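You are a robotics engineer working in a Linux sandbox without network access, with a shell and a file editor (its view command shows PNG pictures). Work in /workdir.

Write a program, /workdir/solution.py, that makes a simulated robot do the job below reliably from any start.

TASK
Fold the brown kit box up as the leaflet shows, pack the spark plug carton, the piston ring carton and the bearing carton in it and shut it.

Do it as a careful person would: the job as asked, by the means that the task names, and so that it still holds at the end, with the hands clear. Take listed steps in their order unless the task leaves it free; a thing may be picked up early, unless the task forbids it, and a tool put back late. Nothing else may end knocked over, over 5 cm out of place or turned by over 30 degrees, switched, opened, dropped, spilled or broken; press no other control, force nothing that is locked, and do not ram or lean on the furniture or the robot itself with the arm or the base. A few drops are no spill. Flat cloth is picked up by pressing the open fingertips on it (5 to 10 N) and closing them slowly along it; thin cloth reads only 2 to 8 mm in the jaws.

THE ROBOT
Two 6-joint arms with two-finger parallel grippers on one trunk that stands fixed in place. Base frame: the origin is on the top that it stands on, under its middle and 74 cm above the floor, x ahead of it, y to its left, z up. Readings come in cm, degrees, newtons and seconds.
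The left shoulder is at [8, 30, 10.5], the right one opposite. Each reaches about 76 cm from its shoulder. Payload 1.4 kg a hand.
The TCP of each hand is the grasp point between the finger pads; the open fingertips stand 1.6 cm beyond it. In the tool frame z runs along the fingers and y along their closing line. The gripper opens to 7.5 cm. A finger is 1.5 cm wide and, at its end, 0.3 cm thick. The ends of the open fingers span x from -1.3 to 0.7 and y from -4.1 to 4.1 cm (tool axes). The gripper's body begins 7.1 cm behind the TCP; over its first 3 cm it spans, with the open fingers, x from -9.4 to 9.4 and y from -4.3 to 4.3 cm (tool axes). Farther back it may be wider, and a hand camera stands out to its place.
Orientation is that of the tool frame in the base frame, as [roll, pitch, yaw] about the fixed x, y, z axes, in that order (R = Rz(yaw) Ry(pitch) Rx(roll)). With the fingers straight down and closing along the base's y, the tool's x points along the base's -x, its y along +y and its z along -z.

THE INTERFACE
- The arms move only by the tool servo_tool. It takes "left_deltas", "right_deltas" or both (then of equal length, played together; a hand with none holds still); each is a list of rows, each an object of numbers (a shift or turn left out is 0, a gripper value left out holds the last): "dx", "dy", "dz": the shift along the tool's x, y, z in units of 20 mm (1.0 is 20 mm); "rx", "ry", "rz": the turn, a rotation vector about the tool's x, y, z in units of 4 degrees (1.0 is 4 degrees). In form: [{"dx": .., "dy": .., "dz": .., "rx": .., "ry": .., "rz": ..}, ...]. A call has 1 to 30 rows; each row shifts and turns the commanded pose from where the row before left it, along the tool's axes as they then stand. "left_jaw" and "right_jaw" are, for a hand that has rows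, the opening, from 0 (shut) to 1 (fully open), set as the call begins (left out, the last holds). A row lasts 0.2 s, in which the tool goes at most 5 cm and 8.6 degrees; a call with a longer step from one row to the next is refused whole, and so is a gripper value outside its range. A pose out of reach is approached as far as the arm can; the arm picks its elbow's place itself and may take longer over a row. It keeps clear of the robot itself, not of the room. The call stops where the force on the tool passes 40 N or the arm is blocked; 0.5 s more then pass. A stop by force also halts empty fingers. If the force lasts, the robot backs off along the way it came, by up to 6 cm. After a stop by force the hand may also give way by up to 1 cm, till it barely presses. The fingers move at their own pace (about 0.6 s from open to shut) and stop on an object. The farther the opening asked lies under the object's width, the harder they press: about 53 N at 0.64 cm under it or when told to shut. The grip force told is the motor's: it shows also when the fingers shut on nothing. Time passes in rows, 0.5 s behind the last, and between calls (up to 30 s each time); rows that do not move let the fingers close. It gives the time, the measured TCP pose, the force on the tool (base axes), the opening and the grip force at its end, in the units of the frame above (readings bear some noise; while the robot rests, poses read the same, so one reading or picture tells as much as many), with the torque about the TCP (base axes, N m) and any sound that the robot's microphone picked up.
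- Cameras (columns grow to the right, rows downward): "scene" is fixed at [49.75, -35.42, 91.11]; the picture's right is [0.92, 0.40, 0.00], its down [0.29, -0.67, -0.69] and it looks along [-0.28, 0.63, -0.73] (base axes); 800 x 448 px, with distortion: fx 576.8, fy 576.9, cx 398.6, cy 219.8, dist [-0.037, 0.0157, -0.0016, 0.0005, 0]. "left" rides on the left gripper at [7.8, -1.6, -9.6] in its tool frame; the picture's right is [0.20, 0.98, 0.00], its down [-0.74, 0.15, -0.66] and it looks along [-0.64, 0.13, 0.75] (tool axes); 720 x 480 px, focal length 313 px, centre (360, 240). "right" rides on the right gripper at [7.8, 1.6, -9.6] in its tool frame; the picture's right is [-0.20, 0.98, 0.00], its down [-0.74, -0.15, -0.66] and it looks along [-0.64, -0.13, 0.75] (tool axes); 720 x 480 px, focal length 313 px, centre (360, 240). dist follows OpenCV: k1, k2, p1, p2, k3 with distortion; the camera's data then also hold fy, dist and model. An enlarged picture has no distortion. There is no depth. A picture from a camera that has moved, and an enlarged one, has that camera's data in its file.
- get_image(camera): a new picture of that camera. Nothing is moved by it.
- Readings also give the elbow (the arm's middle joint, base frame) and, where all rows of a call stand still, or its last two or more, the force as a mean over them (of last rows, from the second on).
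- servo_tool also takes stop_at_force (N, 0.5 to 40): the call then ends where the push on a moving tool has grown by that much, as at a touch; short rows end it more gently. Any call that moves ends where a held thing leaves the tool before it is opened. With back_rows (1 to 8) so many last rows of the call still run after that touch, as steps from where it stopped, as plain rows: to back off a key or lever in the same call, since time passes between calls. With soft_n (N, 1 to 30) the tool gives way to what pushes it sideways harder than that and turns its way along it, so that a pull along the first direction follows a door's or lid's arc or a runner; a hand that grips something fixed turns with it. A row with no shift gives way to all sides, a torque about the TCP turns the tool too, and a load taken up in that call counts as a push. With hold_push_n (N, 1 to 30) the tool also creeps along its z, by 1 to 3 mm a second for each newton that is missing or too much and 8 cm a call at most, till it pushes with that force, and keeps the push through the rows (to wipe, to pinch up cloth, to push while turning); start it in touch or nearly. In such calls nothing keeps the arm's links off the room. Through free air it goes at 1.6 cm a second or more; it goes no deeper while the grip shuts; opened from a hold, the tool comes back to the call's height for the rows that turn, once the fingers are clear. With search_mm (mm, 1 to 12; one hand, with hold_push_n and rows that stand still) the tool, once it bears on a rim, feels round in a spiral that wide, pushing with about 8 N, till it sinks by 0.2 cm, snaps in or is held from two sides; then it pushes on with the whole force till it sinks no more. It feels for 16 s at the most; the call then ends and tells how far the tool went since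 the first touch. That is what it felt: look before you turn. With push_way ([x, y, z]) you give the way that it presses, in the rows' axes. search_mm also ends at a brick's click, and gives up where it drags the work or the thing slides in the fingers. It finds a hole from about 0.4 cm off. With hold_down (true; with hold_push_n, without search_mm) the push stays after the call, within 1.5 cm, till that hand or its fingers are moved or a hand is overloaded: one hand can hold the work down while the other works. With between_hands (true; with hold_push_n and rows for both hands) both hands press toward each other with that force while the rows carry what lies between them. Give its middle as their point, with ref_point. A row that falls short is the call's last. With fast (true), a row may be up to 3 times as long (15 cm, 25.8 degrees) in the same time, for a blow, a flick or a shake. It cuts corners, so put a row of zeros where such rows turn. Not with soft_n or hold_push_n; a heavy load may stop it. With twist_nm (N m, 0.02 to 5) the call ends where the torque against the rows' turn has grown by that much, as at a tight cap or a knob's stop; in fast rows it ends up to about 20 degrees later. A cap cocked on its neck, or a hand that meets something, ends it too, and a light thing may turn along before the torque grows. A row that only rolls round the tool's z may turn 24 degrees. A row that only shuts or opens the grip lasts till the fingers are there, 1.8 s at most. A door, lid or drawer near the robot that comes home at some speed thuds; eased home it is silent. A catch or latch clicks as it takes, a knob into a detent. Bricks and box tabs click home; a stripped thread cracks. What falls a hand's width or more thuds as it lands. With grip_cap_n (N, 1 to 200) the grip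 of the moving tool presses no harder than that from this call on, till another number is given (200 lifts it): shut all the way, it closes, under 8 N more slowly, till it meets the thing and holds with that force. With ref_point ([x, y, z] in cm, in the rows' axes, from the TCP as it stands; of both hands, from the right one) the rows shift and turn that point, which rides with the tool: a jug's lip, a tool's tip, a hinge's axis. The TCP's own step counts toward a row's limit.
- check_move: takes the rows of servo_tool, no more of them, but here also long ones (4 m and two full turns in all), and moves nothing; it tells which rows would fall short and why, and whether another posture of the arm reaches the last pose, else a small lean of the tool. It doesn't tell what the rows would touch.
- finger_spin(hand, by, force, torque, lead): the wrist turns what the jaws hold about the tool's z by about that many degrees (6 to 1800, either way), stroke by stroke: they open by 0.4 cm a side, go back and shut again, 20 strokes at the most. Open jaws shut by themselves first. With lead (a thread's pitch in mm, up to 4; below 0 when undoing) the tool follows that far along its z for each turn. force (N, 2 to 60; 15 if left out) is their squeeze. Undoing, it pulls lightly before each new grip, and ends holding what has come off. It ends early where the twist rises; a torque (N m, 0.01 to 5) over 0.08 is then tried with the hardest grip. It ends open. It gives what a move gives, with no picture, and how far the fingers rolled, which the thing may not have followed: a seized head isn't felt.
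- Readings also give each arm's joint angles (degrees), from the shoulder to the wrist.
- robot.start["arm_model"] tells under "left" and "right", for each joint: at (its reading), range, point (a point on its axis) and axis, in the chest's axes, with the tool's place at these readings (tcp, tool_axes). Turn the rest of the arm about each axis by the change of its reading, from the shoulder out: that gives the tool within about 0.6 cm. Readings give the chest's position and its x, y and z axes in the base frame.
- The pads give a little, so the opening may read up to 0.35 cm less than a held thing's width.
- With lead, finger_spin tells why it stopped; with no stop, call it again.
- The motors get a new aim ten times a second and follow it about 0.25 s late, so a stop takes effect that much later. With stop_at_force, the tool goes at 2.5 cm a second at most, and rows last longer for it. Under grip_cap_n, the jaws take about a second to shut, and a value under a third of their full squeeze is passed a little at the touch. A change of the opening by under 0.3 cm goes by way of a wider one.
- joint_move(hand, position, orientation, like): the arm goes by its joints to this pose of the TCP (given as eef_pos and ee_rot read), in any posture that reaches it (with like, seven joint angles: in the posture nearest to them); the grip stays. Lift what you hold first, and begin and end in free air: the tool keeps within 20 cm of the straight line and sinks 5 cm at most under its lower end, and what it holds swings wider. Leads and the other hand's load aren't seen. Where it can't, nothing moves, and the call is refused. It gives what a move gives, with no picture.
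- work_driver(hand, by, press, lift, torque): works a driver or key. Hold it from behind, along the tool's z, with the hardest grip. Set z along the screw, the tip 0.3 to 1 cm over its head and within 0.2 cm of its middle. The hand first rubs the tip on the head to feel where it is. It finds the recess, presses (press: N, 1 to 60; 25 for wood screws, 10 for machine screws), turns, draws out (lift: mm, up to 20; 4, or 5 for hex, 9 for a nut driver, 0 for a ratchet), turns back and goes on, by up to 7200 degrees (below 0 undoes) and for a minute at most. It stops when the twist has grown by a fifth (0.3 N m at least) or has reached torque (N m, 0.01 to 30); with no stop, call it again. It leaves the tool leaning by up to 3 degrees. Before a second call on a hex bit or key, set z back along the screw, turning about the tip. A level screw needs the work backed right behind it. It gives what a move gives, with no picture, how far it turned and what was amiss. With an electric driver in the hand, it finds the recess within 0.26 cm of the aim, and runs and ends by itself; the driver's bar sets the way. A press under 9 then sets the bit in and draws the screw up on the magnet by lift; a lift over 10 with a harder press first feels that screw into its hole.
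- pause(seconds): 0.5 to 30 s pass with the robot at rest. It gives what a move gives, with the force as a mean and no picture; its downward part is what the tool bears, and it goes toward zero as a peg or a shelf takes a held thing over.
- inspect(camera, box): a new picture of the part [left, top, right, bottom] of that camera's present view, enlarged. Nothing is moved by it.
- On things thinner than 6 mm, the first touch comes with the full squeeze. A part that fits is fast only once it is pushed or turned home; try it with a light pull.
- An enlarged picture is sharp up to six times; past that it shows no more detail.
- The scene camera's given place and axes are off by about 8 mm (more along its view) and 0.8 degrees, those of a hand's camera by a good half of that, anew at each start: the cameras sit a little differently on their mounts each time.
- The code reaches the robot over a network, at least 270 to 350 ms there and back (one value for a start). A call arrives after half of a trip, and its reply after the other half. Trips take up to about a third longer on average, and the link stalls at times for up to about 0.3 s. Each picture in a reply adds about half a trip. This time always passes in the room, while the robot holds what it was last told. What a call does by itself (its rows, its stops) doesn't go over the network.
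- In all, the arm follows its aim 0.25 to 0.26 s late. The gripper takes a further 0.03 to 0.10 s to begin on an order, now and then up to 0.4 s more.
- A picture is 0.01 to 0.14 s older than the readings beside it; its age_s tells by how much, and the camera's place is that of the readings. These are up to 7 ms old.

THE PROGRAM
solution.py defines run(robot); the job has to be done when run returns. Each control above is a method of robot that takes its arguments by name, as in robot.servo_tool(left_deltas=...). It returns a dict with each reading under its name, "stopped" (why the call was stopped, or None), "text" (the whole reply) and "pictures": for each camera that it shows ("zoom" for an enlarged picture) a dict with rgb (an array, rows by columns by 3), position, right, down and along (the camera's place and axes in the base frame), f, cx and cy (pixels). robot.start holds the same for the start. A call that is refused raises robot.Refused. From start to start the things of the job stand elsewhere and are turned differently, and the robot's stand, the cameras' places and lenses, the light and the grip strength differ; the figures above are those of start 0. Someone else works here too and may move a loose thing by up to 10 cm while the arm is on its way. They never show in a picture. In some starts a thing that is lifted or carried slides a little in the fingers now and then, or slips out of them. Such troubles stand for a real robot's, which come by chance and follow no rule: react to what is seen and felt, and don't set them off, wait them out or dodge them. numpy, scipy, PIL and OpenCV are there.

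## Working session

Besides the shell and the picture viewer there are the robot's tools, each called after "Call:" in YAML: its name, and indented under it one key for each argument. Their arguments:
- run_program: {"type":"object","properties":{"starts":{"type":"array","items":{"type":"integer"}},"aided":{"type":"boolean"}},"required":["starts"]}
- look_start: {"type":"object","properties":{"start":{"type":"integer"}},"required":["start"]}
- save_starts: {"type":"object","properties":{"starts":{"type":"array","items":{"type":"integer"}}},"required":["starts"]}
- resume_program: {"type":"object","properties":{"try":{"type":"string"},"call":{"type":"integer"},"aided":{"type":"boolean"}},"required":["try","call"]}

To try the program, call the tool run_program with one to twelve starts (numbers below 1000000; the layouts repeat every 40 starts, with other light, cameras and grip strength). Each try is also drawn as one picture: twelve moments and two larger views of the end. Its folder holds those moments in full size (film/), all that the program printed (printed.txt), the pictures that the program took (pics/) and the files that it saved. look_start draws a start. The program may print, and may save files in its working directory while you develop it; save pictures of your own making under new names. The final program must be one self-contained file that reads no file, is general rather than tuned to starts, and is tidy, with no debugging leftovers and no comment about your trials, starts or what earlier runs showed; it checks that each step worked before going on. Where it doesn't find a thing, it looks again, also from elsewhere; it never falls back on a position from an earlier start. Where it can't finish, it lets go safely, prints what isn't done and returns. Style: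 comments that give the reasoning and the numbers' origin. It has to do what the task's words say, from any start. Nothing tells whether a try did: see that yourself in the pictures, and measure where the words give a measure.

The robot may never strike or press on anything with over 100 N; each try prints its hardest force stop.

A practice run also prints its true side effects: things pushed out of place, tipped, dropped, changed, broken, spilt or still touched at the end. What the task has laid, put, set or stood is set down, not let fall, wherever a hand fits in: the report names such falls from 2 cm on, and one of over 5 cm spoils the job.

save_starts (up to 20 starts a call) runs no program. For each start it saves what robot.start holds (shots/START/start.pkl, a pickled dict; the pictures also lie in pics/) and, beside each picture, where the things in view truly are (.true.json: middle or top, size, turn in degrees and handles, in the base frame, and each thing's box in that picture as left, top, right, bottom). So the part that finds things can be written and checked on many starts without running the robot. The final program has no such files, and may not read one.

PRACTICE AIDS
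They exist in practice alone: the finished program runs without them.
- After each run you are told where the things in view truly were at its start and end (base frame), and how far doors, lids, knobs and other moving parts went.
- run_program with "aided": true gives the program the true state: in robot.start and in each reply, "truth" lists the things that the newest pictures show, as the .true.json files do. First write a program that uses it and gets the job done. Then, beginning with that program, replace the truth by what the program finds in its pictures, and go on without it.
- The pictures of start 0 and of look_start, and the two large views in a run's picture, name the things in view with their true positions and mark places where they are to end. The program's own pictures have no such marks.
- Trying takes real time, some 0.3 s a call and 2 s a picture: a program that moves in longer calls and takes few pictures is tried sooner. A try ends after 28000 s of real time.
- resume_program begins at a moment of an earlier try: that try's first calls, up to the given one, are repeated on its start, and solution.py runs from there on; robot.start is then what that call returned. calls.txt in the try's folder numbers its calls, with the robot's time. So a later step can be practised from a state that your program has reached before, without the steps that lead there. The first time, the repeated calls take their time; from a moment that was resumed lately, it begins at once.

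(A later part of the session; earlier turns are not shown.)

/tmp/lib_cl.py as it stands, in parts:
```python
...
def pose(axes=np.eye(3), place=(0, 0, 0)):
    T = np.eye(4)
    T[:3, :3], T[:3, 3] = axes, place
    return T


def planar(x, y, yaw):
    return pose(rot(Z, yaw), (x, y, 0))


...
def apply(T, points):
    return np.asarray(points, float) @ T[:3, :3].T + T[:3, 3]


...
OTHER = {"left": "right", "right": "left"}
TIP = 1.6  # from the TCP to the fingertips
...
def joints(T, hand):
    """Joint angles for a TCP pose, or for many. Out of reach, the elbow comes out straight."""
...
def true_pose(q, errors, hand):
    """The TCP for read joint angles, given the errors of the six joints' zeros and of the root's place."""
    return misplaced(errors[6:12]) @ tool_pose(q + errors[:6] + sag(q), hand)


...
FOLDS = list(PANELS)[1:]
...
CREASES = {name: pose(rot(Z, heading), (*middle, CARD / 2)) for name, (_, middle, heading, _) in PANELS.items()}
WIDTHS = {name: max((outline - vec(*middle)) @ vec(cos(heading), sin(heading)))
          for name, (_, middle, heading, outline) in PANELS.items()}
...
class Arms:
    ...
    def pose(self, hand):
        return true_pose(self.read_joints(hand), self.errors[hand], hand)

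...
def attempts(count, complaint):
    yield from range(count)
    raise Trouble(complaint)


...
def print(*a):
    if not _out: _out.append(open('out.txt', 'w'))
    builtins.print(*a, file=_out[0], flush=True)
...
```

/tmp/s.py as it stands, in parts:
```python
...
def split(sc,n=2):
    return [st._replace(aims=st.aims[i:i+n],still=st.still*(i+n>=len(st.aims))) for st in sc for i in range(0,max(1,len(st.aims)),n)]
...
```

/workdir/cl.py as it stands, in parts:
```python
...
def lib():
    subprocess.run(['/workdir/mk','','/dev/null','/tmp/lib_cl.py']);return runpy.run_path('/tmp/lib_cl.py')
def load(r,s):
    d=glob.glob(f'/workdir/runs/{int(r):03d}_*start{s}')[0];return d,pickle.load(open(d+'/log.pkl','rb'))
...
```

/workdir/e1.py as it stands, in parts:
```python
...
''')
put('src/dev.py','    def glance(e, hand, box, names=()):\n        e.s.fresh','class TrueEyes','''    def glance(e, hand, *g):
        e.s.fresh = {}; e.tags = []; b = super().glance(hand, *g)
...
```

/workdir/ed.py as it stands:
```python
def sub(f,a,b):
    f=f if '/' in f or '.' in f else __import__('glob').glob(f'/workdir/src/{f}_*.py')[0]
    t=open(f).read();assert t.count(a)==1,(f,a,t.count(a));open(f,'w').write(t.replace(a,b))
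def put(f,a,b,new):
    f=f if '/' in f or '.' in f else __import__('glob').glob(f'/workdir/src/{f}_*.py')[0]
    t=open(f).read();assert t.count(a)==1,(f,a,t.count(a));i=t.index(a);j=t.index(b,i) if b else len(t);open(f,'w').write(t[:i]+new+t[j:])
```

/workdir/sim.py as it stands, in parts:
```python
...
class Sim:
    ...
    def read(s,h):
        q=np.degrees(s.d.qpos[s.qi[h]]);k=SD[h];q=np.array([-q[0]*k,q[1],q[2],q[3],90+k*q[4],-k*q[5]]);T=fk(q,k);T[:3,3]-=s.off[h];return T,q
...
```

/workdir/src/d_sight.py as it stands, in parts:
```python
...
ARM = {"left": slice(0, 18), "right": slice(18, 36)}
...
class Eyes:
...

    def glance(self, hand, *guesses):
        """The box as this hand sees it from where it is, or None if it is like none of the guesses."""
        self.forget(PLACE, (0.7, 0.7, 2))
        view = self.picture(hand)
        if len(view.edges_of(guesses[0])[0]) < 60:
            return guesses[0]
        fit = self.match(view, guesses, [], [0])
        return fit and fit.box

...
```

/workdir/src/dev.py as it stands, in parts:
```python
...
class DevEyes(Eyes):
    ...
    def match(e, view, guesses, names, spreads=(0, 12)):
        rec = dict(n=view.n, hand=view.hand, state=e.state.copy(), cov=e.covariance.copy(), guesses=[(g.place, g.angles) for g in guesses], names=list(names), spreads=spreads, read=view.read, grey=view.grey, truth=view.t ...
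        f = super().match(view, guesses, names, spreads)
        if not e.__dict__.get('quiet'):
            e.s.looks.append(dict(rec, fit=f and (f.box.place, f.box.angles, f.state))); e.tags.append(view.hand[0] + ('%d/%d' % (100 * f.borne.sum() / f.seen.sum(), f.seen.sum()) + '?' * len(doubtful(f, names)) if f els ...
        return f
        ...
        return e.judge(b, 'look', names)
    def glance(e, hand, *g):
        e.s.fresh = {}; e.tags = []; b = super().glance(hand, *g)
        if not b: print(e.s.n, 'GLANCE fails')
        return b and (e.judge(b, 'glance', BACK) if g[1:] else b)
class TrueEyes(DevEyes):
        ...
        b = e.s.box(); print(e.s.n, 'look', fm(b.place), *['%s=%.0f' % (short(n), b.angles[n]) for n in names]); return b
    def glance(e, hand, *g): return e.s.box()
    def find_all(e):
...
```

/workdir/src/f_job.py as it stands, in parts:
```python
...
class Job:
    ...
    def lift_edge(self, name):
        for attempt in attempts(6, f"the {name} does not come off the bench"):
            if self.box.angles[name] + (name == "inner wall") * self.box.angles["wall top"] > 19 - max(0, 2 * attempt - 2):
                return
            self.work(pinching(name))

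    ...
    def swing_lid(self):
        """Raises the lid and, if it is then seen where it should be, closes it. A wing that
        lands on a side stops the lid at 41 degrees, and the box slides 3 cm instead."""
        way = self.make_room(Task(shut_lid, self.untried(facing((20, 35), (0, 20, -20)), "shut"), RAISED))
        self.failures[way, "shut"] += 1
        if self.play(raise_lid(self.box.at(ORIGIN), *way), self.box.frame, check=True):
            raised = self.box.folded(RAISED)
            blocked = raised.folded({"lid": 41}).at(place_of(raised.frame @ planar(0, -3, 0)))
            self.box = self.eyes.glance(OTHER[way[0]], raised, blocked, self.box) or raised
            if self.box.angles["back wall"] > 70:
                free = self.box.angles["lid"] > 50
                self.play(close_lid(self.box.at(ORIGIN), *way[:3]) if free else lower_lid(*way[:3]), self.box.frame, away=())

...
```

```bash
cd /workdir; python3 - <<'E'
from ed import *
sub('d','def glance(self, hand, *guesses):','def glance(self, hand, *guesses, names=()):')
sub('d','fit = self.match(view, guesses, [], [0])','fit = self.match(view, guesses, list(names), [0])')
sub('f','self.eyes.glance(OTHER[way[0]], raised, blocked, self.box) or raised','self.eyes.glance(OTHER[way[0]], raised, blocked, self.box, names=["lid"]) or raised')
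sub('src/dev.py','def glance(e, hand, *g):\n','def glance(e, hand, *g, **k):\n')
sub('src/dev.py','super().glance(hand, *g)','super().glance(hand, *g, **k)')
sub('src/dev.py','def glance(e, hand, *g): return','def glance(e, hand, *g, **k): return')
E
for n in 2 4 14 6 11 28 31 19 24 32 35; do echo == $n $(grep END runs/056_start$n/out.txt | cut -c1-15) $(grep -o "> [a-z_]* [a-z]*" runs/056_start$n/out.txt | sort | uniq -c | awk '$1>1 && $3!="set_wall" && !($3=="crease_over" && $1==2){printf "%s:%s×%s ",$3,$4,$1}'); grep -E "WRONG|Backing|GLANCE|LOST|NONE|search" runs/056_start$n/out.txt | cut -c1-150; done
```

```text
== 2 END clock 1490 pinch_up:iw×2 pinch_up:llw×2 pinch_up:ls×2 pinch_up:rs×2
12 search [18.9,-7,56]
== 4 END clock 1821 pinch_up:iw×3 pinch_up:llw×3 pinch_up:ls×2 pinch_up:rlw×5 roll_front:×2
12 search [24.1,-35.7,98.2]
41 spot black NONE  z 0.5 0
Backing off: stopped in row 2 (right hand): the force on the tool passed its limit at 40 N (the readings are from after the stop); the commanded pose 
Backing off: stopped in row 11 (right hand): the force on the tool passed its limit at 40 N (the readings are from after the stop); the commanded pose
475 look l83/361?? l72/306?? l79/352?? [30.1,0.4,178.1] d[-0.1,0.1,-0.1] fw=90(90) wt=103(85) iw=34(94) WRONG
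Backing off: stopped in row 4 (right hand): the force on the tool passed its limit at 40 N (the readings are from after the stop); the commanded pose 
== 14 END clock 1646 pinch_up:iw×3 roll_front:×2
12 search [17.9,46.9,-12.1]
32 spot black NONE  z 0.5 0
== 6 END clock 1904 pinch_up:iw×2 pinch_up:rs×3
12 search [26,-36.2,62.9]
41 spot black NONE  z 0.5 0
52 spot black NONE  z 0.5 0
Backing off: stopped in row 3 (left hand): the force on the tool passed its limit at 40 N (the readings are from after the stop); the commanded pose i
== 11 END clock 2096 crease_over:rs×3 pinch_up:iw×3 pinch_up:lf×2 pinch_up:rs×2
12 search [26.8,-38.9,-158.9]
Backing off: stopped in row 11 (left hand): the force on the tool passed its limit at 40 N (the readings are from after the stop); the commanded pose 
132 look r95/83? r87/229 [20.1,-6.1,-153.2] d[-0.1,0.1,0.1] iw=8(1) ls=88(74) WRONG
Backing off: stopped in row 3 (left hand): the force on the tool passed its limit at 40 N (the readings are from after the stop); the commanded pose i
772 look r93/415 [28,6.9,-164.5] d[0.1,0.1,-0.1] wt=84(91) iw=95(88) bw=86(88) lid=95(95) lf=49(85) WRONG
783 look r84/322 [35.4,-22.1,-149.1] d[0.1,0,0.2] wt=84(91) iw=95(88) lf=49(85) WRONG
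== 28 END clock 1992 pinch_up:iw×2 pinch_up:llw×2 pinch_up:rs×2
12 search [23.8,-38.7,-169.5]
43 spot black NONE  z 0.5 0
Backing off: stopped in row 18 (right hand): the force on the tool passed its limit at 40 N (the readings are from after the stop); the commanded pose
768 look r92/416 [28.3,7.5,-163.4] d[0.2,0.1,0] wt=84(91) iw=95(88) bw=86(88) lid=94(95) lf=50(85) lbe=97(92) WRONG
778 look l77/360 [34,-16.2,-156.5] d[0.1,0.1,1] wt=84(91) iw=95(88) lf=53(85) lbe=97(91) WRONG
== 31 END clock 1914 pinch_up:iw×2 pinch_up:lf×2 pinch_up:llw×2 pinch_up:rlw×2
12 search [22.8,-49,138.9]
43 spot black NONE  z 0.5 0
45 spot black NONE  z 0.5 0
Backing off: stopped in row 27 (right hand): the force on the tool passed its limit at 40 N (the readings are from after the stop); the commanded pose
201 look l85/218 [26.1,-2.4,99.4] d[-0.7,1.2,0.9] rs=67(59) WRONG
731 look r93/415 [27.9,7.3,195.4] d[0.4,-0.2,-0] wt=84(94) iw=95(85) bw=88(88) lid=94(94) lf=50(86) WRONG
741 look l64/308 [35,-25.5,209] d[-0,-0.1,-0.5] wt=84(94) iw=95(85) lf=49(86) WRONG
== 19 END clock 1777 pinch_up:iw×2 pinch_up:llw×2
12 search [25.5,-0.7,-163.3]
642 look r88/565 [25.1,10.4,-163.9] d[0.2,0,0.1] bw=16(17) lf=63(64) lbe=99(84) WRONG
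674 look r93/419 [28.6,8.8,-163.8] d[0.5,-0.2,-0.9] bw=87(88) lid=95(95) lf=47(85) WRONG
== 24 END clock 1993 crease_over:rs×3 pinch_up:iw×2 pinch_up:rlw×2 roll_front:×2
12 search [15.9,4.1,-114.1]
Backing off: stopped in row 11 (left hand): the force on the tool passed its limit at 40 N (the readings are from after the stop); the commanded pose 
Backing off: stopped in row 11 (left hand): the force on the tool passed its limit at 40 N (the readings are from after the stop); the commanded pose 
Backing off: stopped in row 4 (left hand): the force on the tool passed its limit at 40 N (the readings are from after the stop); the commanded pose i
203 look l86/220 [24.1,-1.9,-259.5] d[-0.7,1.1,1.1] rs=67(61) WRONG
586 GLANCE fails
Backing off: the box is no longer where it was
756 look l90/415? l78/329? l- l75/366? [27.3,-5.9,-374.2] d[-0,0.1,0.3] bw=93(88) lid=88(94) lf=56(86) WRONG
== 32 END clock 1331 pinch_up:iw×2 press_top:×6
12 search [30,-31.2,-166.3]
== 35 END clock 1512 crease_over:ls×3 pinch_up:iw×2 pinch_up:ls×2 pinch_up:rs×2 press_top:×6
12 search [16.5,46.9,-183.3]
90 look l88/171 [16.1,12.9,-198.8] d[0.2,0.3,-0.4] ls=45(15) WRONG
98 look l91/194 [22.6,8.4,-207.5] d[0.1,0.1,-0] ls=50(15) WRONG
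106 look l78/250 [24.4,7.2,-214.2] d[-0.2,-0.1,0.2] ls=52(15) WRONG
253 look r86/264 [26.1,9.4,-317.3] d[-0.5,-1.1,-0.9] ls=80(74) WRONG
507 look r75/402?? r80/402?? r79/379?? [30.3,-2.1,-355] d[-0.1,-0,-0.6] fw=99(90) wt=47(70) iw=33(108) lfe=98(90) rfe=99(90) WRONG
```

```bash
cd /workdir; cat cl.py; cat > pu.py <<'E'
"""pu.py RUN: all pinches: opening at the gentle close, hard close; peak angle"""
from cl import *
import re
globals().update({k:v for k,v in lib().items() if not k.startswith('__') and k!='print'})
N={''.join(w[0] for w in n.split()):n for n in FOLDS}
for f in sorted(glob.glob(f'runs/{int(sys.argv[1]):03d}_*/out.txt')):
    st=re.findall(r'\d+',f)[1];d,L=load(sys.argv[1],st);log=L['log'];G=L['looks'][-1]['G']
    for m in re.finditer(r'(\d+) > pinch_up (\w+) (\w+) (\S+) (\S+) (\S+)',open(f).read()):
        n,name,h=int(m[1])-L['call'],N[m[2]],m[3]
        if sys.argv[2:] and not re.fullmatch(sys.argv[2],m[2]): continue
        k=min(L['looks'],key=lambda k:abs(k['n']-n));err=k['state'][ARM[h]]
        def tr(i,nm):
            for e in log[i::-1]:
                if nm in e['truth']: return e['truth'][nm]
        i=next((i for i in range(n+1,n+12) if log[i]['name']=='get_image'),None); s=''
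        for j in (i+2,i+3,i+5,i+6):
            t=tr(j,'brown kit box');F=G@planar(*t['centre'][:2],t['yaw'])@CREASES[name];r=log[j]['read']
            T=true_pose(joints(pose(Rotation.from_euler('xyz',r[h+'_ee_rot'],degrees=True).as_matrix(),r[h+'_eef_pos']),h),err,h);o=r[h+'_opening']
            p=apply(np.linalg.inv(F)@T,[(0,-o/2,TIP),(0,o/2,TIP)]);p=p[np.argsort(p[:,0])]
            s+=' | %.1f %.1f dz%.2f g%.0f a%.0f'%(p[0,0],p[1,0]-WIDTHS[name],p[1,2]-p[0,2],r[h+'_grasp_force'],tr(j,name)['now'])
        print(st,*m.groups(),s,'->%.0f'%tr(i+10,name)['now'])
E
python3 pu.py 56 '.lw|lf' | sed 's/right/R/;s/left/L/'
```

```text
import sys,pickle,glob,runpy,numpy as np,subprocess
def lib():
    subprocess.run(['/workdir/mk','','/dev/null','/tmp/lib_cl.py']);return runpy.run_path('/tmp/lib_cl.py')
def load(r,s):
    d=glob.glob(f'/workdir/runs/{int(r):03d}_*start{s}')[0];return d,pickle.load(open(d+'/log.pkl','rb'))
if __name__=='__main__':
    globals().update({k:v for k,v in lib().items() if not k.startswith('__') and k!='print'})
    for a in sys.argv[1:]:
        r,s,lo,hi=a.split(':')[:4];d,L=load(r,s);print(a);c0=L['call']
        for n in range(int(lo),int(hi)+1):
            e=L['log'][n-c0];p=L['log'][n-c0-1]
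            if e['name']!='servo_tool': continue
            K=L['kept'][max([k for k in L['kept'] if k<n] or [min(L['kept'])])];F=np.linalg.inv(planar(*K['box'][0]))
            for h in HANDS:
                R=e['read']
                if np.abs(np.subtract(R[h+'_eef_pos'],p['read'][h+'_eef_pos'])).max()<.02 and abs(R[h+'_opening']-p['read'][h+'_opening'])<.05 and np.linalg.norm(np.subtract(R[h+'_contact_force'],p['read'][h+'_contact_force']))<6: continue
                q=joints(pose(Rotation.from_euler('xyz',R[h+'_ee_rot'],degrees=True).as_matrix(),R[h+'_eef_pos']),h);T=F@true_pose(q,K['state'][ARM[h]],h);o=R[h+'_opening']
                print(' ',n,h[0],fm(apply(T,[(0,-o/2,TIP),(0,o/2,TIP)] if o>1 else (0,0,TIP)),2),'z',fm(T[:3,2],2),'o',o,'F',fm(F[:3,:3]@R[h+'_contact_force'],0),'q',fm(q,0))
11 461 lf R -1 0 0  | -1.7 1.3 dz-0.22 g0 a0 | -1.6 -0.3 dz-0.14 g3 a1 | -1.5 -0.3 dz-0.13 g15 a1 | -0.7 -2.1 dz2.72 g7 a46 ->20
11 473 lf R -1 0 0  | -1.9 1.1 dz-0.23 g0 a20 | -1.8 -0.7 dz-0.20 g11 a20 | -1.5 -0.6 dz-0.14 g16 a21 | -0.8 -2.4 dz2.51 g16 a68 ->32
11 485 llw R -1 -10 0  | -1.2 1.8 dz-0.32 g0 a1 | -1.4 -0.2 dz-0.25 g7 a1 | -1.5 -0.4 dz-0.28 g12 a1 | -0.9 -5.4 dz0.00 g21 a20 ->20
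11 544 rlw R 1 0 0  | -1.2 1.7 dz-0.26 g0 a0 | -1.3 -0.0 dz-0.25 g7 a1 | -1.3 0.0 dz-0.24 g16 a1 | -0.9 -2.0 dz3.01 g6 a52 ->23
14 460 lf L 1 0 0  | -1.4 1.6 dz-0.26 g0 a0 | -1.6 0.1 dz-0.23 g5 a0 | -1.4 0.0 dz-0.19 g11 a0 | -0.8 -2.0 dz2.89 g7 a49 ->22
14 472 rlw L 1 0 0  | -1.4 1.5 dz-0.39 g0 a0 | -1.5 -0.4 dz-0.26 g5 a0 | -1.7 -0.6 dz-0.31 g16 a0 | -1.2 -2.2 dz2.78 g7 a48 ->22
14 532 llw L -1 0 0  | -1.3 1.6 dz-0.26 g0 a0 | -1.1 0.1 dz-0.19 g19 a1 | -1.0 0.2 dz-0.18 g16 a1 | -0.4 -1.6 dz2.88 g6 a49 ->23
19 376 lf R -1 0 0  | -1.3 1.6 dz-0.22 g0 a0 | -1.5 0.3 dz-0.22 g5 a0 | -1.3 0.1 dz-0.17 g17 a1 | -0.4 -1.8 dz2.82 g7 a48 ->22
19 388 llw R -1 0 0  | -1.7 1.2 dz-0.41 g0 a0 | -1.7 0.1 dz-0.31 g2 a0 | -1.9 -0.1 dz-0.36 g16 a0 | -2.2 -6.4 dz0.24 g0 a1 ->1
19 402 llw R -1 0 -0.5  | -1.6 1.4 dz-0.44 g0 a1 | -1.6 -0.1 dz-0.31 g6 a1 | -1.8 -0.3 dz-0.37 g17 a1 | -1.8 -2.5 dz2.96 g7 a54 ->24
19 461 rlw R 1 0 0  | -0.9 2.0 dz-0.25 g0 a0 | -1.4 0.4 dz-0.22 g4 a0 | -1.3 -0.1 dz-0.20 g16 a0 | -1.0 -1.9 dz3.06 g6 a52 ->23
2 427 lf R -1 0 0  | -1.7 1.2 dz-0.24 g0 a0 | -1.5 0.0 dz-0.16 g6 a1 | -1.4 0.1 dz-0.12 g16 a1 | -0.7 -2.0 dz2.82 g6 a48 ->21
2 439 llw R -1 0 0  | -1.9 1.0 dz-0.38 g0 a1 | -1.1 -0.4 dz-0.20 g12 a2 | -1.1 -0.7 dz-0.22 g17 a2 | -0.6 -1.9 dz2.59 g11 a44 ->18
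2 451 llw R -1 0 -0.5  | -1.5 1.4 dz-0.38 g0 a18 | -0.8 -0.7 dz-0.21 g14 a20 | -0.8 -0.8 dz-0.23 g16 a20 | -0.8 -2.3 dz2.44 g12 a64 ->29
2 509 rlw R 1 0 0  | -1.3 1.6 dz-0.27 g0 a1 | -1.4 0.5 dz-0.23 g5 a1 | -1.4 0.1 dz-0.21 g13 a1 | -0.6 -1.6 dz3.04 g6 a52 ->24
24 427 lf L 1 0 0  | -1.5 1.5 dz-0.21 g0 a0 | -1.5 -0.1 dz-0.18 g5 a0 | -1.4 -0.1 dz-0.16 g15 a0 | -0.7 -1.9 dz2.83 g3 a48 ->20
24 439 rlw L 1 0 0  | -1.6 1.3 dz-0.38 g0 a0 | -0.9 -0.2 dz-0.19 g16 a1 | -1.1 -0.3 dz-0.23 g15 a1 | -0.8 -2.1 dz2.52 g15 a43 ->17
24 451 rlw L 1 0 -0.5  | -1.3 1.6 dz-0.36 g0 a17 | -1.4 -0.6 dz-0.24 g6 a17 | -1.5 -0.7 dz-0.29 g15 a17 | -0.9 -2.3 dz2.44 g14 a62 ->28
24 511 llw L -1 0 0  | -1.0 2.0 dz-0.26 g0 a0 | -1.0 0.2 dz-0.24 g6 a0 | -0.9 0.3 dz-0.21 g15 a0 | -0.5 -1.7 dz2.84 g5 a47 ->22
28 462 lf R -1 0 0  | -1.5 1.5 dz-0.24 g0 a0 | -1.6 -0.0 dz-0.23 g5 a0 | -1.4 0.0 dz-0.18 g14 a0 | -0.3 -1.8 dz2.70 g15 a46 ->21
28 474 llw R -1 0 0  | -1.1 1.8 dz-0.34 g0 a0 | -0.9 0.1 dz-0.26 g6 a0 | -1.2 -0.2 dz-0.33 g14 a0 | -0.4 -1.8 dz2.58 g15 a44 ->19
28 486 llw R -1 0 0  | -1.3 1.6 dz-0.36 g0 a19 | -0.7 -0.4 dz-0.20 g10 a20 | -0.8 -0.7 dz-0.25 g14 a20 | -0.7 -2.2 dz2.40 g14 a66 ->31
28 545 rlw R 1 0 0  | -1.6 1.3 dz-0.27 g0 a1 | -1.6 0.4 dz-0.25 g4 a1 | -1.7 0.1 dz-0.24 g10 a1 | -1.3 -2.2 dz3.16 g5 a55 ->25
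31 421 lf R -1 0 0  | -1.6 1.4 dz-0.24 g0 a0 | -1.7 -0.0 dz-0.21 g9 a0 | -1.7 0.0 dz-0.19 g9 a0 | -1.6 -3.6 dz2.00 g0 a17 ->17
31 433 lf R -1 0 -3  | -1.6 1.3 dz-0.24 g0 a17 | -1.8 -0.3 dz-0.21 g10 a18 | -1.7 -0.2 dz-0.19 g10 a18 | -0.4 -1.9 dz2.53 g17 a64 ->31
31 445 llw R -1 -10 0  | -1.5 1.4 dz-0.38 g0 a1 | -1.3 -0.3 dz-0.26 g10 a0 | -1.3 -0.4 dz-0.28 g13 a0 | -1.7 -5.1 dz0.80 g0 a0 ->0
31 459 llw R -1 0 0.5  | -1.7 1.2 dz-0.42 g0 a0 | -1.5 -0.3 dz-0.28 g7 a1 | -1.5 -0.4 dz-0.30 g16 a0 | -0.5 -1.8 dz2.48 g17 a42 ->18
31 519 rlw L -1 10 -0.5  | -1.1 1.8 dz-0.26 g0 a1 | -1.6 0.3 dz-0.24 g5 a1 | -1.6 -0.3 dz-0.26 g14 a1 | -1.6 -4.7 dz1.13 g0 a1 ->1
31 531 rlw L -1 10 0  | -1.4 1.5 dz-0.25 g0 a1 | -1.5 0.5 dz-0.23 g4 a1 | -1.6 -0.2 dz-0.26 g10 a1 | -0.8 -1.9 dz2.87 g6 a49 ->22
4 475 lf R -1 0 0  | -1.5 1.5 dz-0.24 g0 a0 | -1.7 0.3 dz-0.23 g4 a0 | -1.5 0.1 dz-0.19 g10 a0 | -0.3 -1.7 dz2.75 g15 a46 ->23
4 487 llw R -1 -10 0  | -0.8 2.2 dz-0.09 g0 a0 | -0.7 -0.2 dz-0.10 g10 a1 | -0.7 -0.2 dz-0.12 g10 a0 | -1.1 -5.6 dz0.00 g29 a1 ->1
4 501 llw R -1 -10 -0.5  | -0.8 2.1 dz-0.06 g0 a1 | -0.3 -0.4 dz-0.05 g11 a2 | -0.2 -0.4 dz-0.06 g10 a2 | -0.9 -2.3 dz2.65 g11 a44 ->18
4 513 llw R -1 -10 0.5  | -0.8 2.2 dz-0.05 g0 a18 | -0.8 -0.5 dz-0.11 g5 a18 | -0.8 -0.5 dz-0.12 g14 a18 | -0.9 -2.4 dz2.54 g14 a63 ->29
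4 584 rlw R 1 0 0  | -1.8 1.1 dz-0.52 g0 a1 | -1.3 0.7 dz-0.28 g7 a1 | -1.2 0.7 dz-0.26 g9 a1 | -1.4 -4.8 dz0.80 g0 a1 ->1
4 599 rlw R 1 0 -0.5  | -1.8 1.1 dz-0.51 g0 a1 | -1.3 0.8 dz-0.28 g8 a1 | -1.2 0.8 dz-0.27 g9 a1 | -1.3 -4.9 dz0.65 g0 a2 ->1
4 613 rlw R 1 0 0.5  | -1.9 1.0 dz-0.54 g0 a1 | -1.4 0.7 dz-0.29 g8 a2 | -1.4 0.6 dz-0.26 g9 a1 | -1.5 -5.1 dz0.66 g0 a2 ->2
4 627 rlw R 1 10 0  | -1.8 1.1 dz-0.45 g0 a2 | -1.5 0.6 dz-0.21 g0 a1 | 5.4 5.4 dz3.20 g0 a1 | 5.4 5.4 dz3.20 g0 a1 ->1
4 637 rlw R 1 10 -0.5  | -1.3 1.6 dz-0.28 g0 a1 | -1.8 0.7 dz-0.25 g6 a1 | -1.7 0.1 dz-0.20 g9 a1 | -1.8 -2.4 dz3.27 g8 a59 ->27
6 418 lf R -1 0 0  | -1.4 1.5 dz-0.25 g0 a0 | -1.5 0.0 dz-0.21 g5 a0 | -1.4 0.1 dz-0.19 g14 a0 | -1.3 -2.2 dz3.09 g6 a53 ->23
6 430 llw R -1 -10 0  | -1.6 1.4 dz-0.33 g0 a0 | -1.5 -0.2 dz-0.27 g8 a0 | -1.6 -0.4 dz-0.29 g13 a0 | -1.6 -2.4 dz2.94 g9 a52 ->22
6 490 rlw R 1 0 0  | -1.3 1.6 dz-0.23 g0 a1 | -1.4 0.1 dz-0.21 g8 a1 | -1.4 0.1 dz-0.20 g15 a1 | -1.4 -2.1 dz3.25 g7 a57 ->25
```

```bash
cd /workdir; python3 - <<'E'
from ed import *
sub('f','attempts(6, f"the {name} does not come off the bench")','attempts(12, f"the {name} does not come off the bench")')
sub('f','> 19 - max(0, 2 * attempt - 2):','> np.clip(21 - 2 * attempt, 13, 19):')
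E
for n in 4 6 11 28 31 24; do grep -B1 "^  ! .*force" runs/056_start$n/out.txt | cut -c1-60 | tr '\n' ' '; echo; done; python3 pu.py 56 '.s|iw' | sed 's/right/R/;s/left/L/' | awk '{n=substr($NF,3)+0; if (n<12) print}'; python3 pu.py 56 '.s|iw' | wc -l; sed -n '/^7[0-9] /,/^135 /p' runs/056_start35/out.txt | cut -c1-130 | head -24
```

```text
79 > pinch_up ls right -1 10 0 room 4.3   ! 87 ['stopped in row 2 (right hand): the force on the too -- 176 > pinch_up rs right 1 0 -3 room 3.0   ! 185 ['stopped in row 11 (right hand): the force on the t -- 627 > pinch_up rlw right 1 10 0 room 3.6   ! 632 ['stopped in row 4 (right hand): the force on the to 
81 > pinch_up rs left 1 -10 0 room 3.7   ! 88 ['stopped in row 3 (left hand): the force on the tool 
78 > pinch_up ls left 1 0 0 room 4.4   ! 87 ['stopped in row 11 (left hand): the force on the too -- 178 > crease_over rs left -1 20 -3 room 2.5   ! 186 ['stopped in row 3 (left hand): the force on the too 
47 move box to [20,0,-156]   ! 52 ['stopped in row 18 (right hand): the force on the to 
49 move box to [22,0,140]   ! 54 ['stopped in row 27 (right hand): the force on the to 
125 > pinch_up iw left 1 0 0 room 3.7   ! 133 ['stopped in row 11 (left hand): the force on the to -- 136 > pinch_up iw left 1 0 -1.8 room 3.1   ! 144 ['stopped in row 11 (left hand): the force on the to -- 180 > crease_over rs left 1 -12 0 room 3.1   ! 185 ['stopped in row 4 (left hand): the force on the too 
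11 117 iw R 1 0 -1.8  | -1.4 1.1 dz-0.31 g0 a-0 | -1.4 0.1 dz-0.28 g10 a0 | -1.5 0.1 dz-0.32 g10 a-0 | -1.1 -2.7 dz2.56 g0 a1 ->1
11 132 iw R 1 10 0  | -1.2 1.2 dz-0.29 g0 a1 | -1.1 0.1 dz-0.25 g8 a1 | -1.2 0.1 dz-0.25 g14 a1 | -0.8 -1.8 dz3.34 g9 a31 ->11
14 116 iw L -1 0 0  | -1.7 0.7 dz-0.36 g0 a0 | -1.6 0.1 dz-0.27 g6 a0 | -1.6 0.0 dz-0.31 g15 a-0 | -1.0 -2.7 dz2.65 g0 a9 ->9
24 125 iw L 1 0 0  | -1.4 1.0 dz-0.23 g0 a0 | -1.6 0.6 dz-0.22 g4 a0 | -1.6 -0.1 dz-0.22 g11 a0 | 0.5 -1.3 dz3.16 g0 a11 ->11
4 79 ls R -1 10 0  | -1.3 0.8 dz-0.24 g0 a0 | -1.4 0.3 dz-0.21 g5 a0 | -1.4 -0.0 dz-0.27 g0 a0 | -1.6 0.6 dz-0.26 g0 a0 ->0
4 139 iw L 1 0 0  | -1.4 1.0 dz-0.24 g0 a0 | -1.6 0.3 dz-0.22 g5 a0 | -1.6 -0.2 dz-0.21 g12 a0 | -1.3 -3.6 dz2.16 g0 a4 ->4
6 81 rs L 1 -10 0  | -1.3 0.9 dz-0.22 g0 a0 | -1.4 0.3 dz-0.19 g4 a0 | -1.3 0.9 dz-0.19 g0 a0 | 1.0 2.6 dz0.18 g0 a0 ->0
6 91 rs L 1 -10 -3  | -1.2 0.9 dz-0.20 g0 a0 | -1.4 0.3 dz-0.19 g5 a0 | -1.2 0.0 dz-0.14 g14 a0 | -1.8 -6.4 dz0.50 g0 a0 ->0
56
77 look l98/218 r98/151 l98/151 r97/183 l100/167 r97/162 l98/155 r98/190 [16.6,12.2,-199.4] d[0.1,-0.2,-0.4]
errors [-0.1,0,-0,-0.9,-1.5,-0.9,-0.1,-0.1,-0.1,0.1,-0.5,0.1,0.1,-0.2,-0.1,0,-0.4,-0.3] [-0.6,0.5,0.4,0.4,0.2,-2.5,0.1,0.1,0,-0,-1
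== 1 raise the sides call 77 clock 195
77 > pinch_up ls left 1 0 0 room 4.2
90 look l88/171 [16.1,12.9,-198.8] d[0.2,0.3,-0.4] ls=45(15) WRONG
90 move box to [24,8,140]
96 to [24,8,-220]
98 look l91/194 [22.6,8.4,-207.5] d[0.1,0.1,-0] ls=50(15) WRONG
104 to [24,8,-220]
106 look l78/250 [24.4,7.2,-214.2] d[-0.2,-0.1,0.2] ls=52(15) WRONG
106 > crease_over ls right -1 20 0 room 4.8
119 look r98/237 [24.4,7.3,-214.3] d[-0,-0,0.2] ls=14(12) lfe=-1(0) lbe=-0(0)
119 move box to [24,8,140]
125 to [24,8,-220]
127 look r99/232 [24.2,8,-219] d[0.1,-0.2,-0.5]
127 > pinch_up ls right -1 0 -3 room 3.1
139 look r99/216 [23.9,8.1,-218.4] d[-0.1,-0,-0] ls=26(26)
139 > crease_over ls right -1 12 0 room 3.7
155 look r81/294? r91/210 [23.9,8.5,-218.7] d[-0.1,0.1,-0.2] ls=66(63)
155 > crease_over ls right -1 20 3 room 4.4
167 look r97/250 [23.5,8.9,-218.5] d[-0.2,0,-0.1] ls=89(88) lfe=-18(-18) lbe=-18(-18)
167 > pinch_up iw left 1 0 0 room 3.8
180 look l98/213 [23.5,8.7,-218.5] d[-0.1,-0,-0] iw=15(15)
180 > pinch_up iw left 1 0 -1.8 room 3.1
```

```bash
cd /workdir; ./mk ''; python3 -m py_compile solution.py; df -h . | tail -1; du -sh runs
```

```text
/dev/vda        252G  5.8G   76G   8% /
4.1G	runs
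```

Call:
run_program:
  starts: [41,43,45,48,50,52,53,56,57,58,60,61]
  aided: true

```text
start 41: the program ran to its end; ended at 1961 s after 760 calls; force stops 0; side effects: none; picture: runs/058_start41/film.png
truly, at the start (base frame, cm): brown kit box middle [16.3, -6.7, 0.2], turned 103.0 degrees; spark plug carton middle [27.7, 22.8, 1.5], turned -151.0 degrees; brown kit box inside top [16.1, -6.8, 0.3], turned 103.0 degrees; piston ring carton middle [24.0, 29.7, 1.3], turned -151.0 degrees; bearing carton middle [19.9, 37.0, 1.4], turned -151.0 degrees; spares tray middle [23.8, 30.0, 0.5], turned -151.0 degrees; brown kit box left front ear middle [28.3, -16.0, 0.2], turned to -0.0 degrees (shut 90.0, open 0.0); brown kit box left side middle [19.0, -18.2, 0.2], turned to -0.0 degrees (shut 90.0, open 0.0); brown kit box inner wall middle [31.3, -3.1, 0.2], turned to -0.0 degrees (shut 90.0, open 0.0); brown kit box right front ear middle [22.7, 7.0, 0.2], turned to -0.0 degrees (shut 90.0, open 0.0); brown kit box wall top middle [28.5, -3.8, 0.2], turned to -0.0 degrees (shut 90.0, open 0.0); brown kit box front wall middle [25.6, -4.5, 0.2], turned to -0.0 degrees (shut 90.0, open 0.0); brown kit box left back ear middle [9.8, -20.4, 0.2], turned to 0.0 degrees (shut 90.0, open 0.0); brown kit box back wall middle [6.9, -9.0, 0.2], turned to -0.0 degrees (shut 90.0, open 0.0); brown kit box left lid wing middle [0.3, -21.5, 0.2], turned to 0.0 degrees (shut 90.0, open 0.0)
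truly, at the end (base frame, cm): spares tray middle [23.5, 30.0, 0.5], turned -151.0 degrees; brown kit box wall top middle [29.3, 15.1, 5.5], turned to 86.5 degrees (shut 90.0, open 0.0); brown kit box front wall middle [29.3, 15.5, 2.8], turned to 89.5 degrees (shut 90.0, open 0.0); brown kit box inner wall middle [29.3, 14.8, 2.9], turned to 92.7 degrees (shut 90.0, open 0.0); brown kit box lid flap middle [29.3, 14.3, 2.7], turned to 85.3 degrees (shut 90.0, open 0.0); brown kit box lid middle [29.7, 7.9, 5.2], turned to 94.5 degrees (shut 90.0, open 0.0); brown kit box left side middle [38.8, 9.1, 2.8], turned to 89.9 degrees (shut 90.0, open 0.0); brown kit box left lid wing middle [38.3, 8.6, 3.2], turned to 92.5 degrees (shut 90.0, open 0.0); brown kit box right side middle [20.6, 8.0, 2.8], turned to 91.3 degrees (shut 90.0, open 0.0); brown kit box back wall middle [30.1, 1.6, 2.8], turned to 87.8 degrees (shut 90.0, open 0.0)
truly, parts that move: brown kit box left front ear turns from 90 (shut) to 0 (open) degrees: -0 at the start, -44.4 to 164.4 on the way, 89.6 at the end; brown kit box left side turns from 90 (shut) to 0 (open) degrees: -0 at the start, -0 to 152.5 on the way, 89.9 at the end; brown kit box inner wall turns from 90 (shut) to 0 (open) degrees: -0 at the start, -0 to 110.7 on the way, 92.7 at the end; brown kit box right front ear turns from 90 (shut) to 0 (open) degrees: -0 at the start, -50.5 to 162.9 on the way, 89.6 at the end; brown kit box wall top turns from 90 (shut) to 0 (open) degrees: -0 at the start, -0.5 to 97.7 on the way, 86.5 at the end; brown kit box front wall turns from 90 (shut) to 0 (open) degrees: -0 at the start, -0.2 to 90.7 on the way, 89.5 at the end; brown kit box left back ear turns from 90 (shut) to 0 (open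) degrees: 0 at the start, -44.7 to 167.7 on the way, 89.8 at the end; brown kit box back wall turns from 90 (shut) to 0 (open) degrees: -0 at the start, -0.8 to 90.6 on the way, 87.8 at the end

start 43: the program ran to its end; ended at 1885 s after 736 calls; force stops 1, the hardest at 40 N; side effects: none; picture: runs/058_start43/film.png
truly, at the start (base frame, cm): brown kit box middle [21.0, -16.5, 0.2], turned 85.0 degrees; spark plug carton middle [20.4, 11.2, 1.5], turned 97.0 degrees; brown kit box inside top [20.9, -16.5, 0.3], turned 85.0 degrees; piston ring carton middle [28.2, 12.1, 1.3], turned 97.0 degrees; bearing carton middle [36.5, 13.1, 1.4], turned 97.0 degrees; brown kit box left front ear middle [29.5, -29.1, 0.2], turned to -0.0 degrees (shut 90.0, open 0.0); brown kit box inner wall middle [36.5, -17.9, 0.2], turned to -0.0 degrees (shut 90.0, open 0.0); brown kit box wall top middle [33.6, -17.6, 0.2], turned to -0.0 degrees (shut 90.0, open 0.0); brown kit box front wall middle [30.6, -17.4, 0.2], turned to -0.0 degrees (shut 90.0, open 0.0); brown kit box left side middle [20.0, -28.3, 0.2], turned to -0.0 degrees (shut 90.0, open 0.0); spares tray middle [28.6, 12.2, 0.5], turned 97.0 degrees; brown kit box left back ear middle [10.5, -27.4, 0.2], turned to 0.0 degrees (shut 90.0, open 0.0); brown kit box back wall middle [11.5, -15.7, 0.2], turned to -0.0 degrees (shut 90.0, open 0.0); brown kit box left lid wing middle [1.2, -25.5, 0.2], turned to 0.0 degrees (shut 90.0, open 0.0); brown kit box lid middle [2.5, -14.9, 0.2], turned to -0.0 degrees (shut 90.0, open 0.0)
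truly, at the end (base frame, cm): brown kit box middle [30.6, -7.6, 0.2], turned -164.0 degrees; brown kit box back wall middle [32.5, -14.4, 2.8], turned to 87.8 degrees (shut 90.0, open 0.0); spares tray middle [28.2, 12.4, 0.5], turned 97.0 degrees; brown kit box lid middle [30.8, -8.3, 5.2], turned to 94.3 degrees (shut 90.0, open 0.0); brown kit box left side middle [39.4, -5.1, 2.8], turned to 90.1 degrees (shut 90.0, open 0.0); brown kit box wall top middle [28.7, -1.3, 5.5], turned to 87.6 degrees (shut 90.0, open 0.0); brown kit box inner wall middle [28.9, -1.6, 2.9], turned to 91.6 degrees (shut 90.0, open 0.0); brown kit box front wall middle [28.7, -1.0, 2.8], turned to 89.5 degrees (shut 90.0, open 0.0)
truly, parts that move: brown kit box left front ear turns from 90 (shut) to 0 (open) degrees: -0 at the start, -47.1 to 164.2 on the way, 89.6 at the end; brown kit box inner wall turns from 90 (shut) to 0 (open) degrees: -0 at the start, -0 to 111.1 on the way, 91.6 at the end; brown kit box wall top turns from 90 (shut) to 0 (open) degrees: -0 at the start, -0 to 98.3 on the way, 87.6 at the end; brown kit box front wall turns from 90 (shut) to 0 (open) degrees: -0 at the start, -0.3 to 90.6 on the way, 89.5 at the end; brown kit box left side turns from 90 (shut) to 0 (open) degrees: -0 at the start, -0 to 153.2 on the way, 90.1 at the end; brown kit box left back ear turns from 90 (shut) to 0 (open) degrees: 0 at the start, -47.4 to 167.8 on the way, 90.3 at the end; brown kit box back wall turns from 90 (shut) to 0 (open) degrees: -0 at the start, -1 to 90.6 on the way, 87.8 at the end; brown kit box left lid wing turns from 90 (shut) to 0 (open) degrees: 0 at the start, 0 to 158.4 on the way, 92.9 at the end

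start 45: the program ran to its end; ended at 1961 s after 763 calls; force stops 0; side effects: none; picture: runs/058_start45/film.png
truly, at the start (base frame, cm): brown kit box middle [15.1, 3.7, 0.2], turned -75.0 degrees; spark plug carton middle [20.7, -19.9, 1.5], turned 87.0 degrees; brown kit box inside top [15.3, 3.7, 0.3], turned -75.0 degrees; piston ring carton middle [28.5, -20.4, 1.3], turned 87.0 degrees; bearing carton middle [36.8, -20.8, 1.4], turned 87.0 degrees; brown kit box left lid wing middle [30.5, 19.0, 0.2], turned to 0.0 degrees (shut 90.0, open 0.0); spares tray middle [28.9, -20.4, 0.5], turned 87.0 degrees; blue work shorts middle [56.6, -30.1, 3.4], its own corners (two of the hem, then the upper outer ends) [[61.2, -31.1, 0.1], [60.3, -18.2, 0.1], [49.9, -18.3, 0.5], [47.3, -33.1, 0.2]], the middle of its top edge [54.6, -22.5, 0.1], 18% lying open; brown kit box lid flap middle [41.4, 10.9, 0.2], turned to 0.0 degrees (shut 90.0, open 0.0); brown kit box lid middle [33.1, 8.6, 0.2], turned to -0.0 degrees (shut 90.0, open 0.0); brown kit box left back ear middle [21.1, 17.6, 0.2], turned to 0.0 degrees (shut 90.0, open 0.0); red work t-shirt middle [56.8, 49.7, 4.4], its own corners (two of the hem, then the upper outer ends) [[66.2, 50.5, 0.4], [55.8, 47.8, 0.2], [64.9, 62.6, 1.2], [63.7, 43.8, 0.1]], the middle of its top edge [45.8, 52.9, 0.4], 12% lying open; box folding leaflet middle [59.2, 9.7, 13.3], turned -92.0 degrees; brown kit box right back ear middle [27.4, -5.2, 0.2], turned to 0.0 degrees (shut 90.0, open 0.0); brown kit box back wall middle [24.4, 6.2, 0.2], turned to -0.0 degrees (shut 90.0, open 0.0); brown kit box right lid wing middle [36.2, -1.6, 0.2], turned to 0.0 degrees (shut 90.0, open 0.0)
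truly, at the end (base frame, cm): brown kit box inside top [30.0, 0.6, 0.3], turned -14.0 degrees; spares tray middle [28.7, -20.4, 0.5], turned 86.0 degrees; blue work shorts middle [56.6, -30.1, 3.4], its own corners (two of the hem, then the upper outer ends) [[61.2, -31.1, 0.1], [60.3, -18.2, 0.1], [49.9, -18.3, 0.5], [47.3, -33.1, 0.2]], the middle of its top edge [54.6, -22.5, 0.1], 18% lying open; red work t-shirt middle [56.8, 49.7, 4.4], its own corners (two of the hem, then the upper outer ends) [[66.2, 50.5, 0.4], [55.8, 47.8, 0.2], [64.9, 62.6, 1.2], [63.7, 43.8, 0.1]], the middle of its top edge [45.8, 52.9, 0.4], 12% lying open; brown kit box back wall middle [31.6, 7.3, 2.8], turned to 87.8 degrees (shut 90.0, open 0.0); brown kit box wall top middle [28.4, -5.9, 5.5], turned to 87.1 degrees (shut 90.0, open 0.0); brown kit box front wall middle [28.3, -6.3, 2.8], turned to 89.5 degrees (shut 90.0, open 0.0); brown kit box inner wall middle [28.5, -5.6, 2.9], turned to 92.1 degrees (shut 90.0, open 0.0); brown kit box lid flap middle [28.6, -5.1, 2.6], turned to 84.8 degrees (shut 90.0, open 0.0); brown kit box lid middle [30.1, 1.2, 5.1], turned to 95.0 degrees (shut 90.0, open 0.0); brown kit box right side middle [38.9, -1.7, 2.8], turned to 89.8 degrees (shut 90.0, open 0.0); brown kit box right lid wing middle [38.5, -1.1, 3.1], turned to 92.4 degrees (shut 90.0, open 0.0); brown kit box left lid wing middle [21.7, 3.0, 3.1], turned to 91.6 degrees (shut 90.0, open 0.0); box folding leaflet middle [59.2, 9.7, 13.3], turned -92.0 degrees; brown kit box left side middle [21.1, 2.6, 2.8], turned to 91.4 degrees (shut 90.0, open 0.0)
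truly, parts that move: brown kit box left lid wing turns from 90 (shut) to 0 (open) degrees: 0 at the start, 0 to 156.2 on the way, 91.6 at the end; brown kit box lid flap turns from 90 (shut) to 0 (open) degrees: 0 at the start, 0 to 111.2 on the way, 84.8 at the end; brown kit box lid turns from 90 (shut) to 0 (open) degrees: -0 at the start, -1.6 to 95 on the way, 95 at the end; brown kit box left back ear turns from 90 (shut) to 0 (open) degrees: 0 at the start, -42.5 to 165.1 on the way, 90 at the end; brown kit box right back ear turns from 90 (shut) to 0 (open) degrees: 0 at the start, -44.4 to 170.5 on the way, 89.6 at the end; brown kit box back wall turns from 90 (shut) to 0 (open) degrees: -0 at the start, -1 to 90.6 on the way, 87.8 at the end; brown kit box right lid wing turns from 90 (shut) to 0 (open) degrees: 0 at the start, 0 to 158.5 on the way, 92.4 at the end; brown kit box left side turns from 90 (shut) to 0 (open) degrees: -0 at the start, -0 to 152 on the way, 91.4 at the end

start 48: the program ran to its end; ended at 2087 s after 797 calls; force stops 2, the hardest at 40 N; side effects: none; picture: runs/058_start48/film.png
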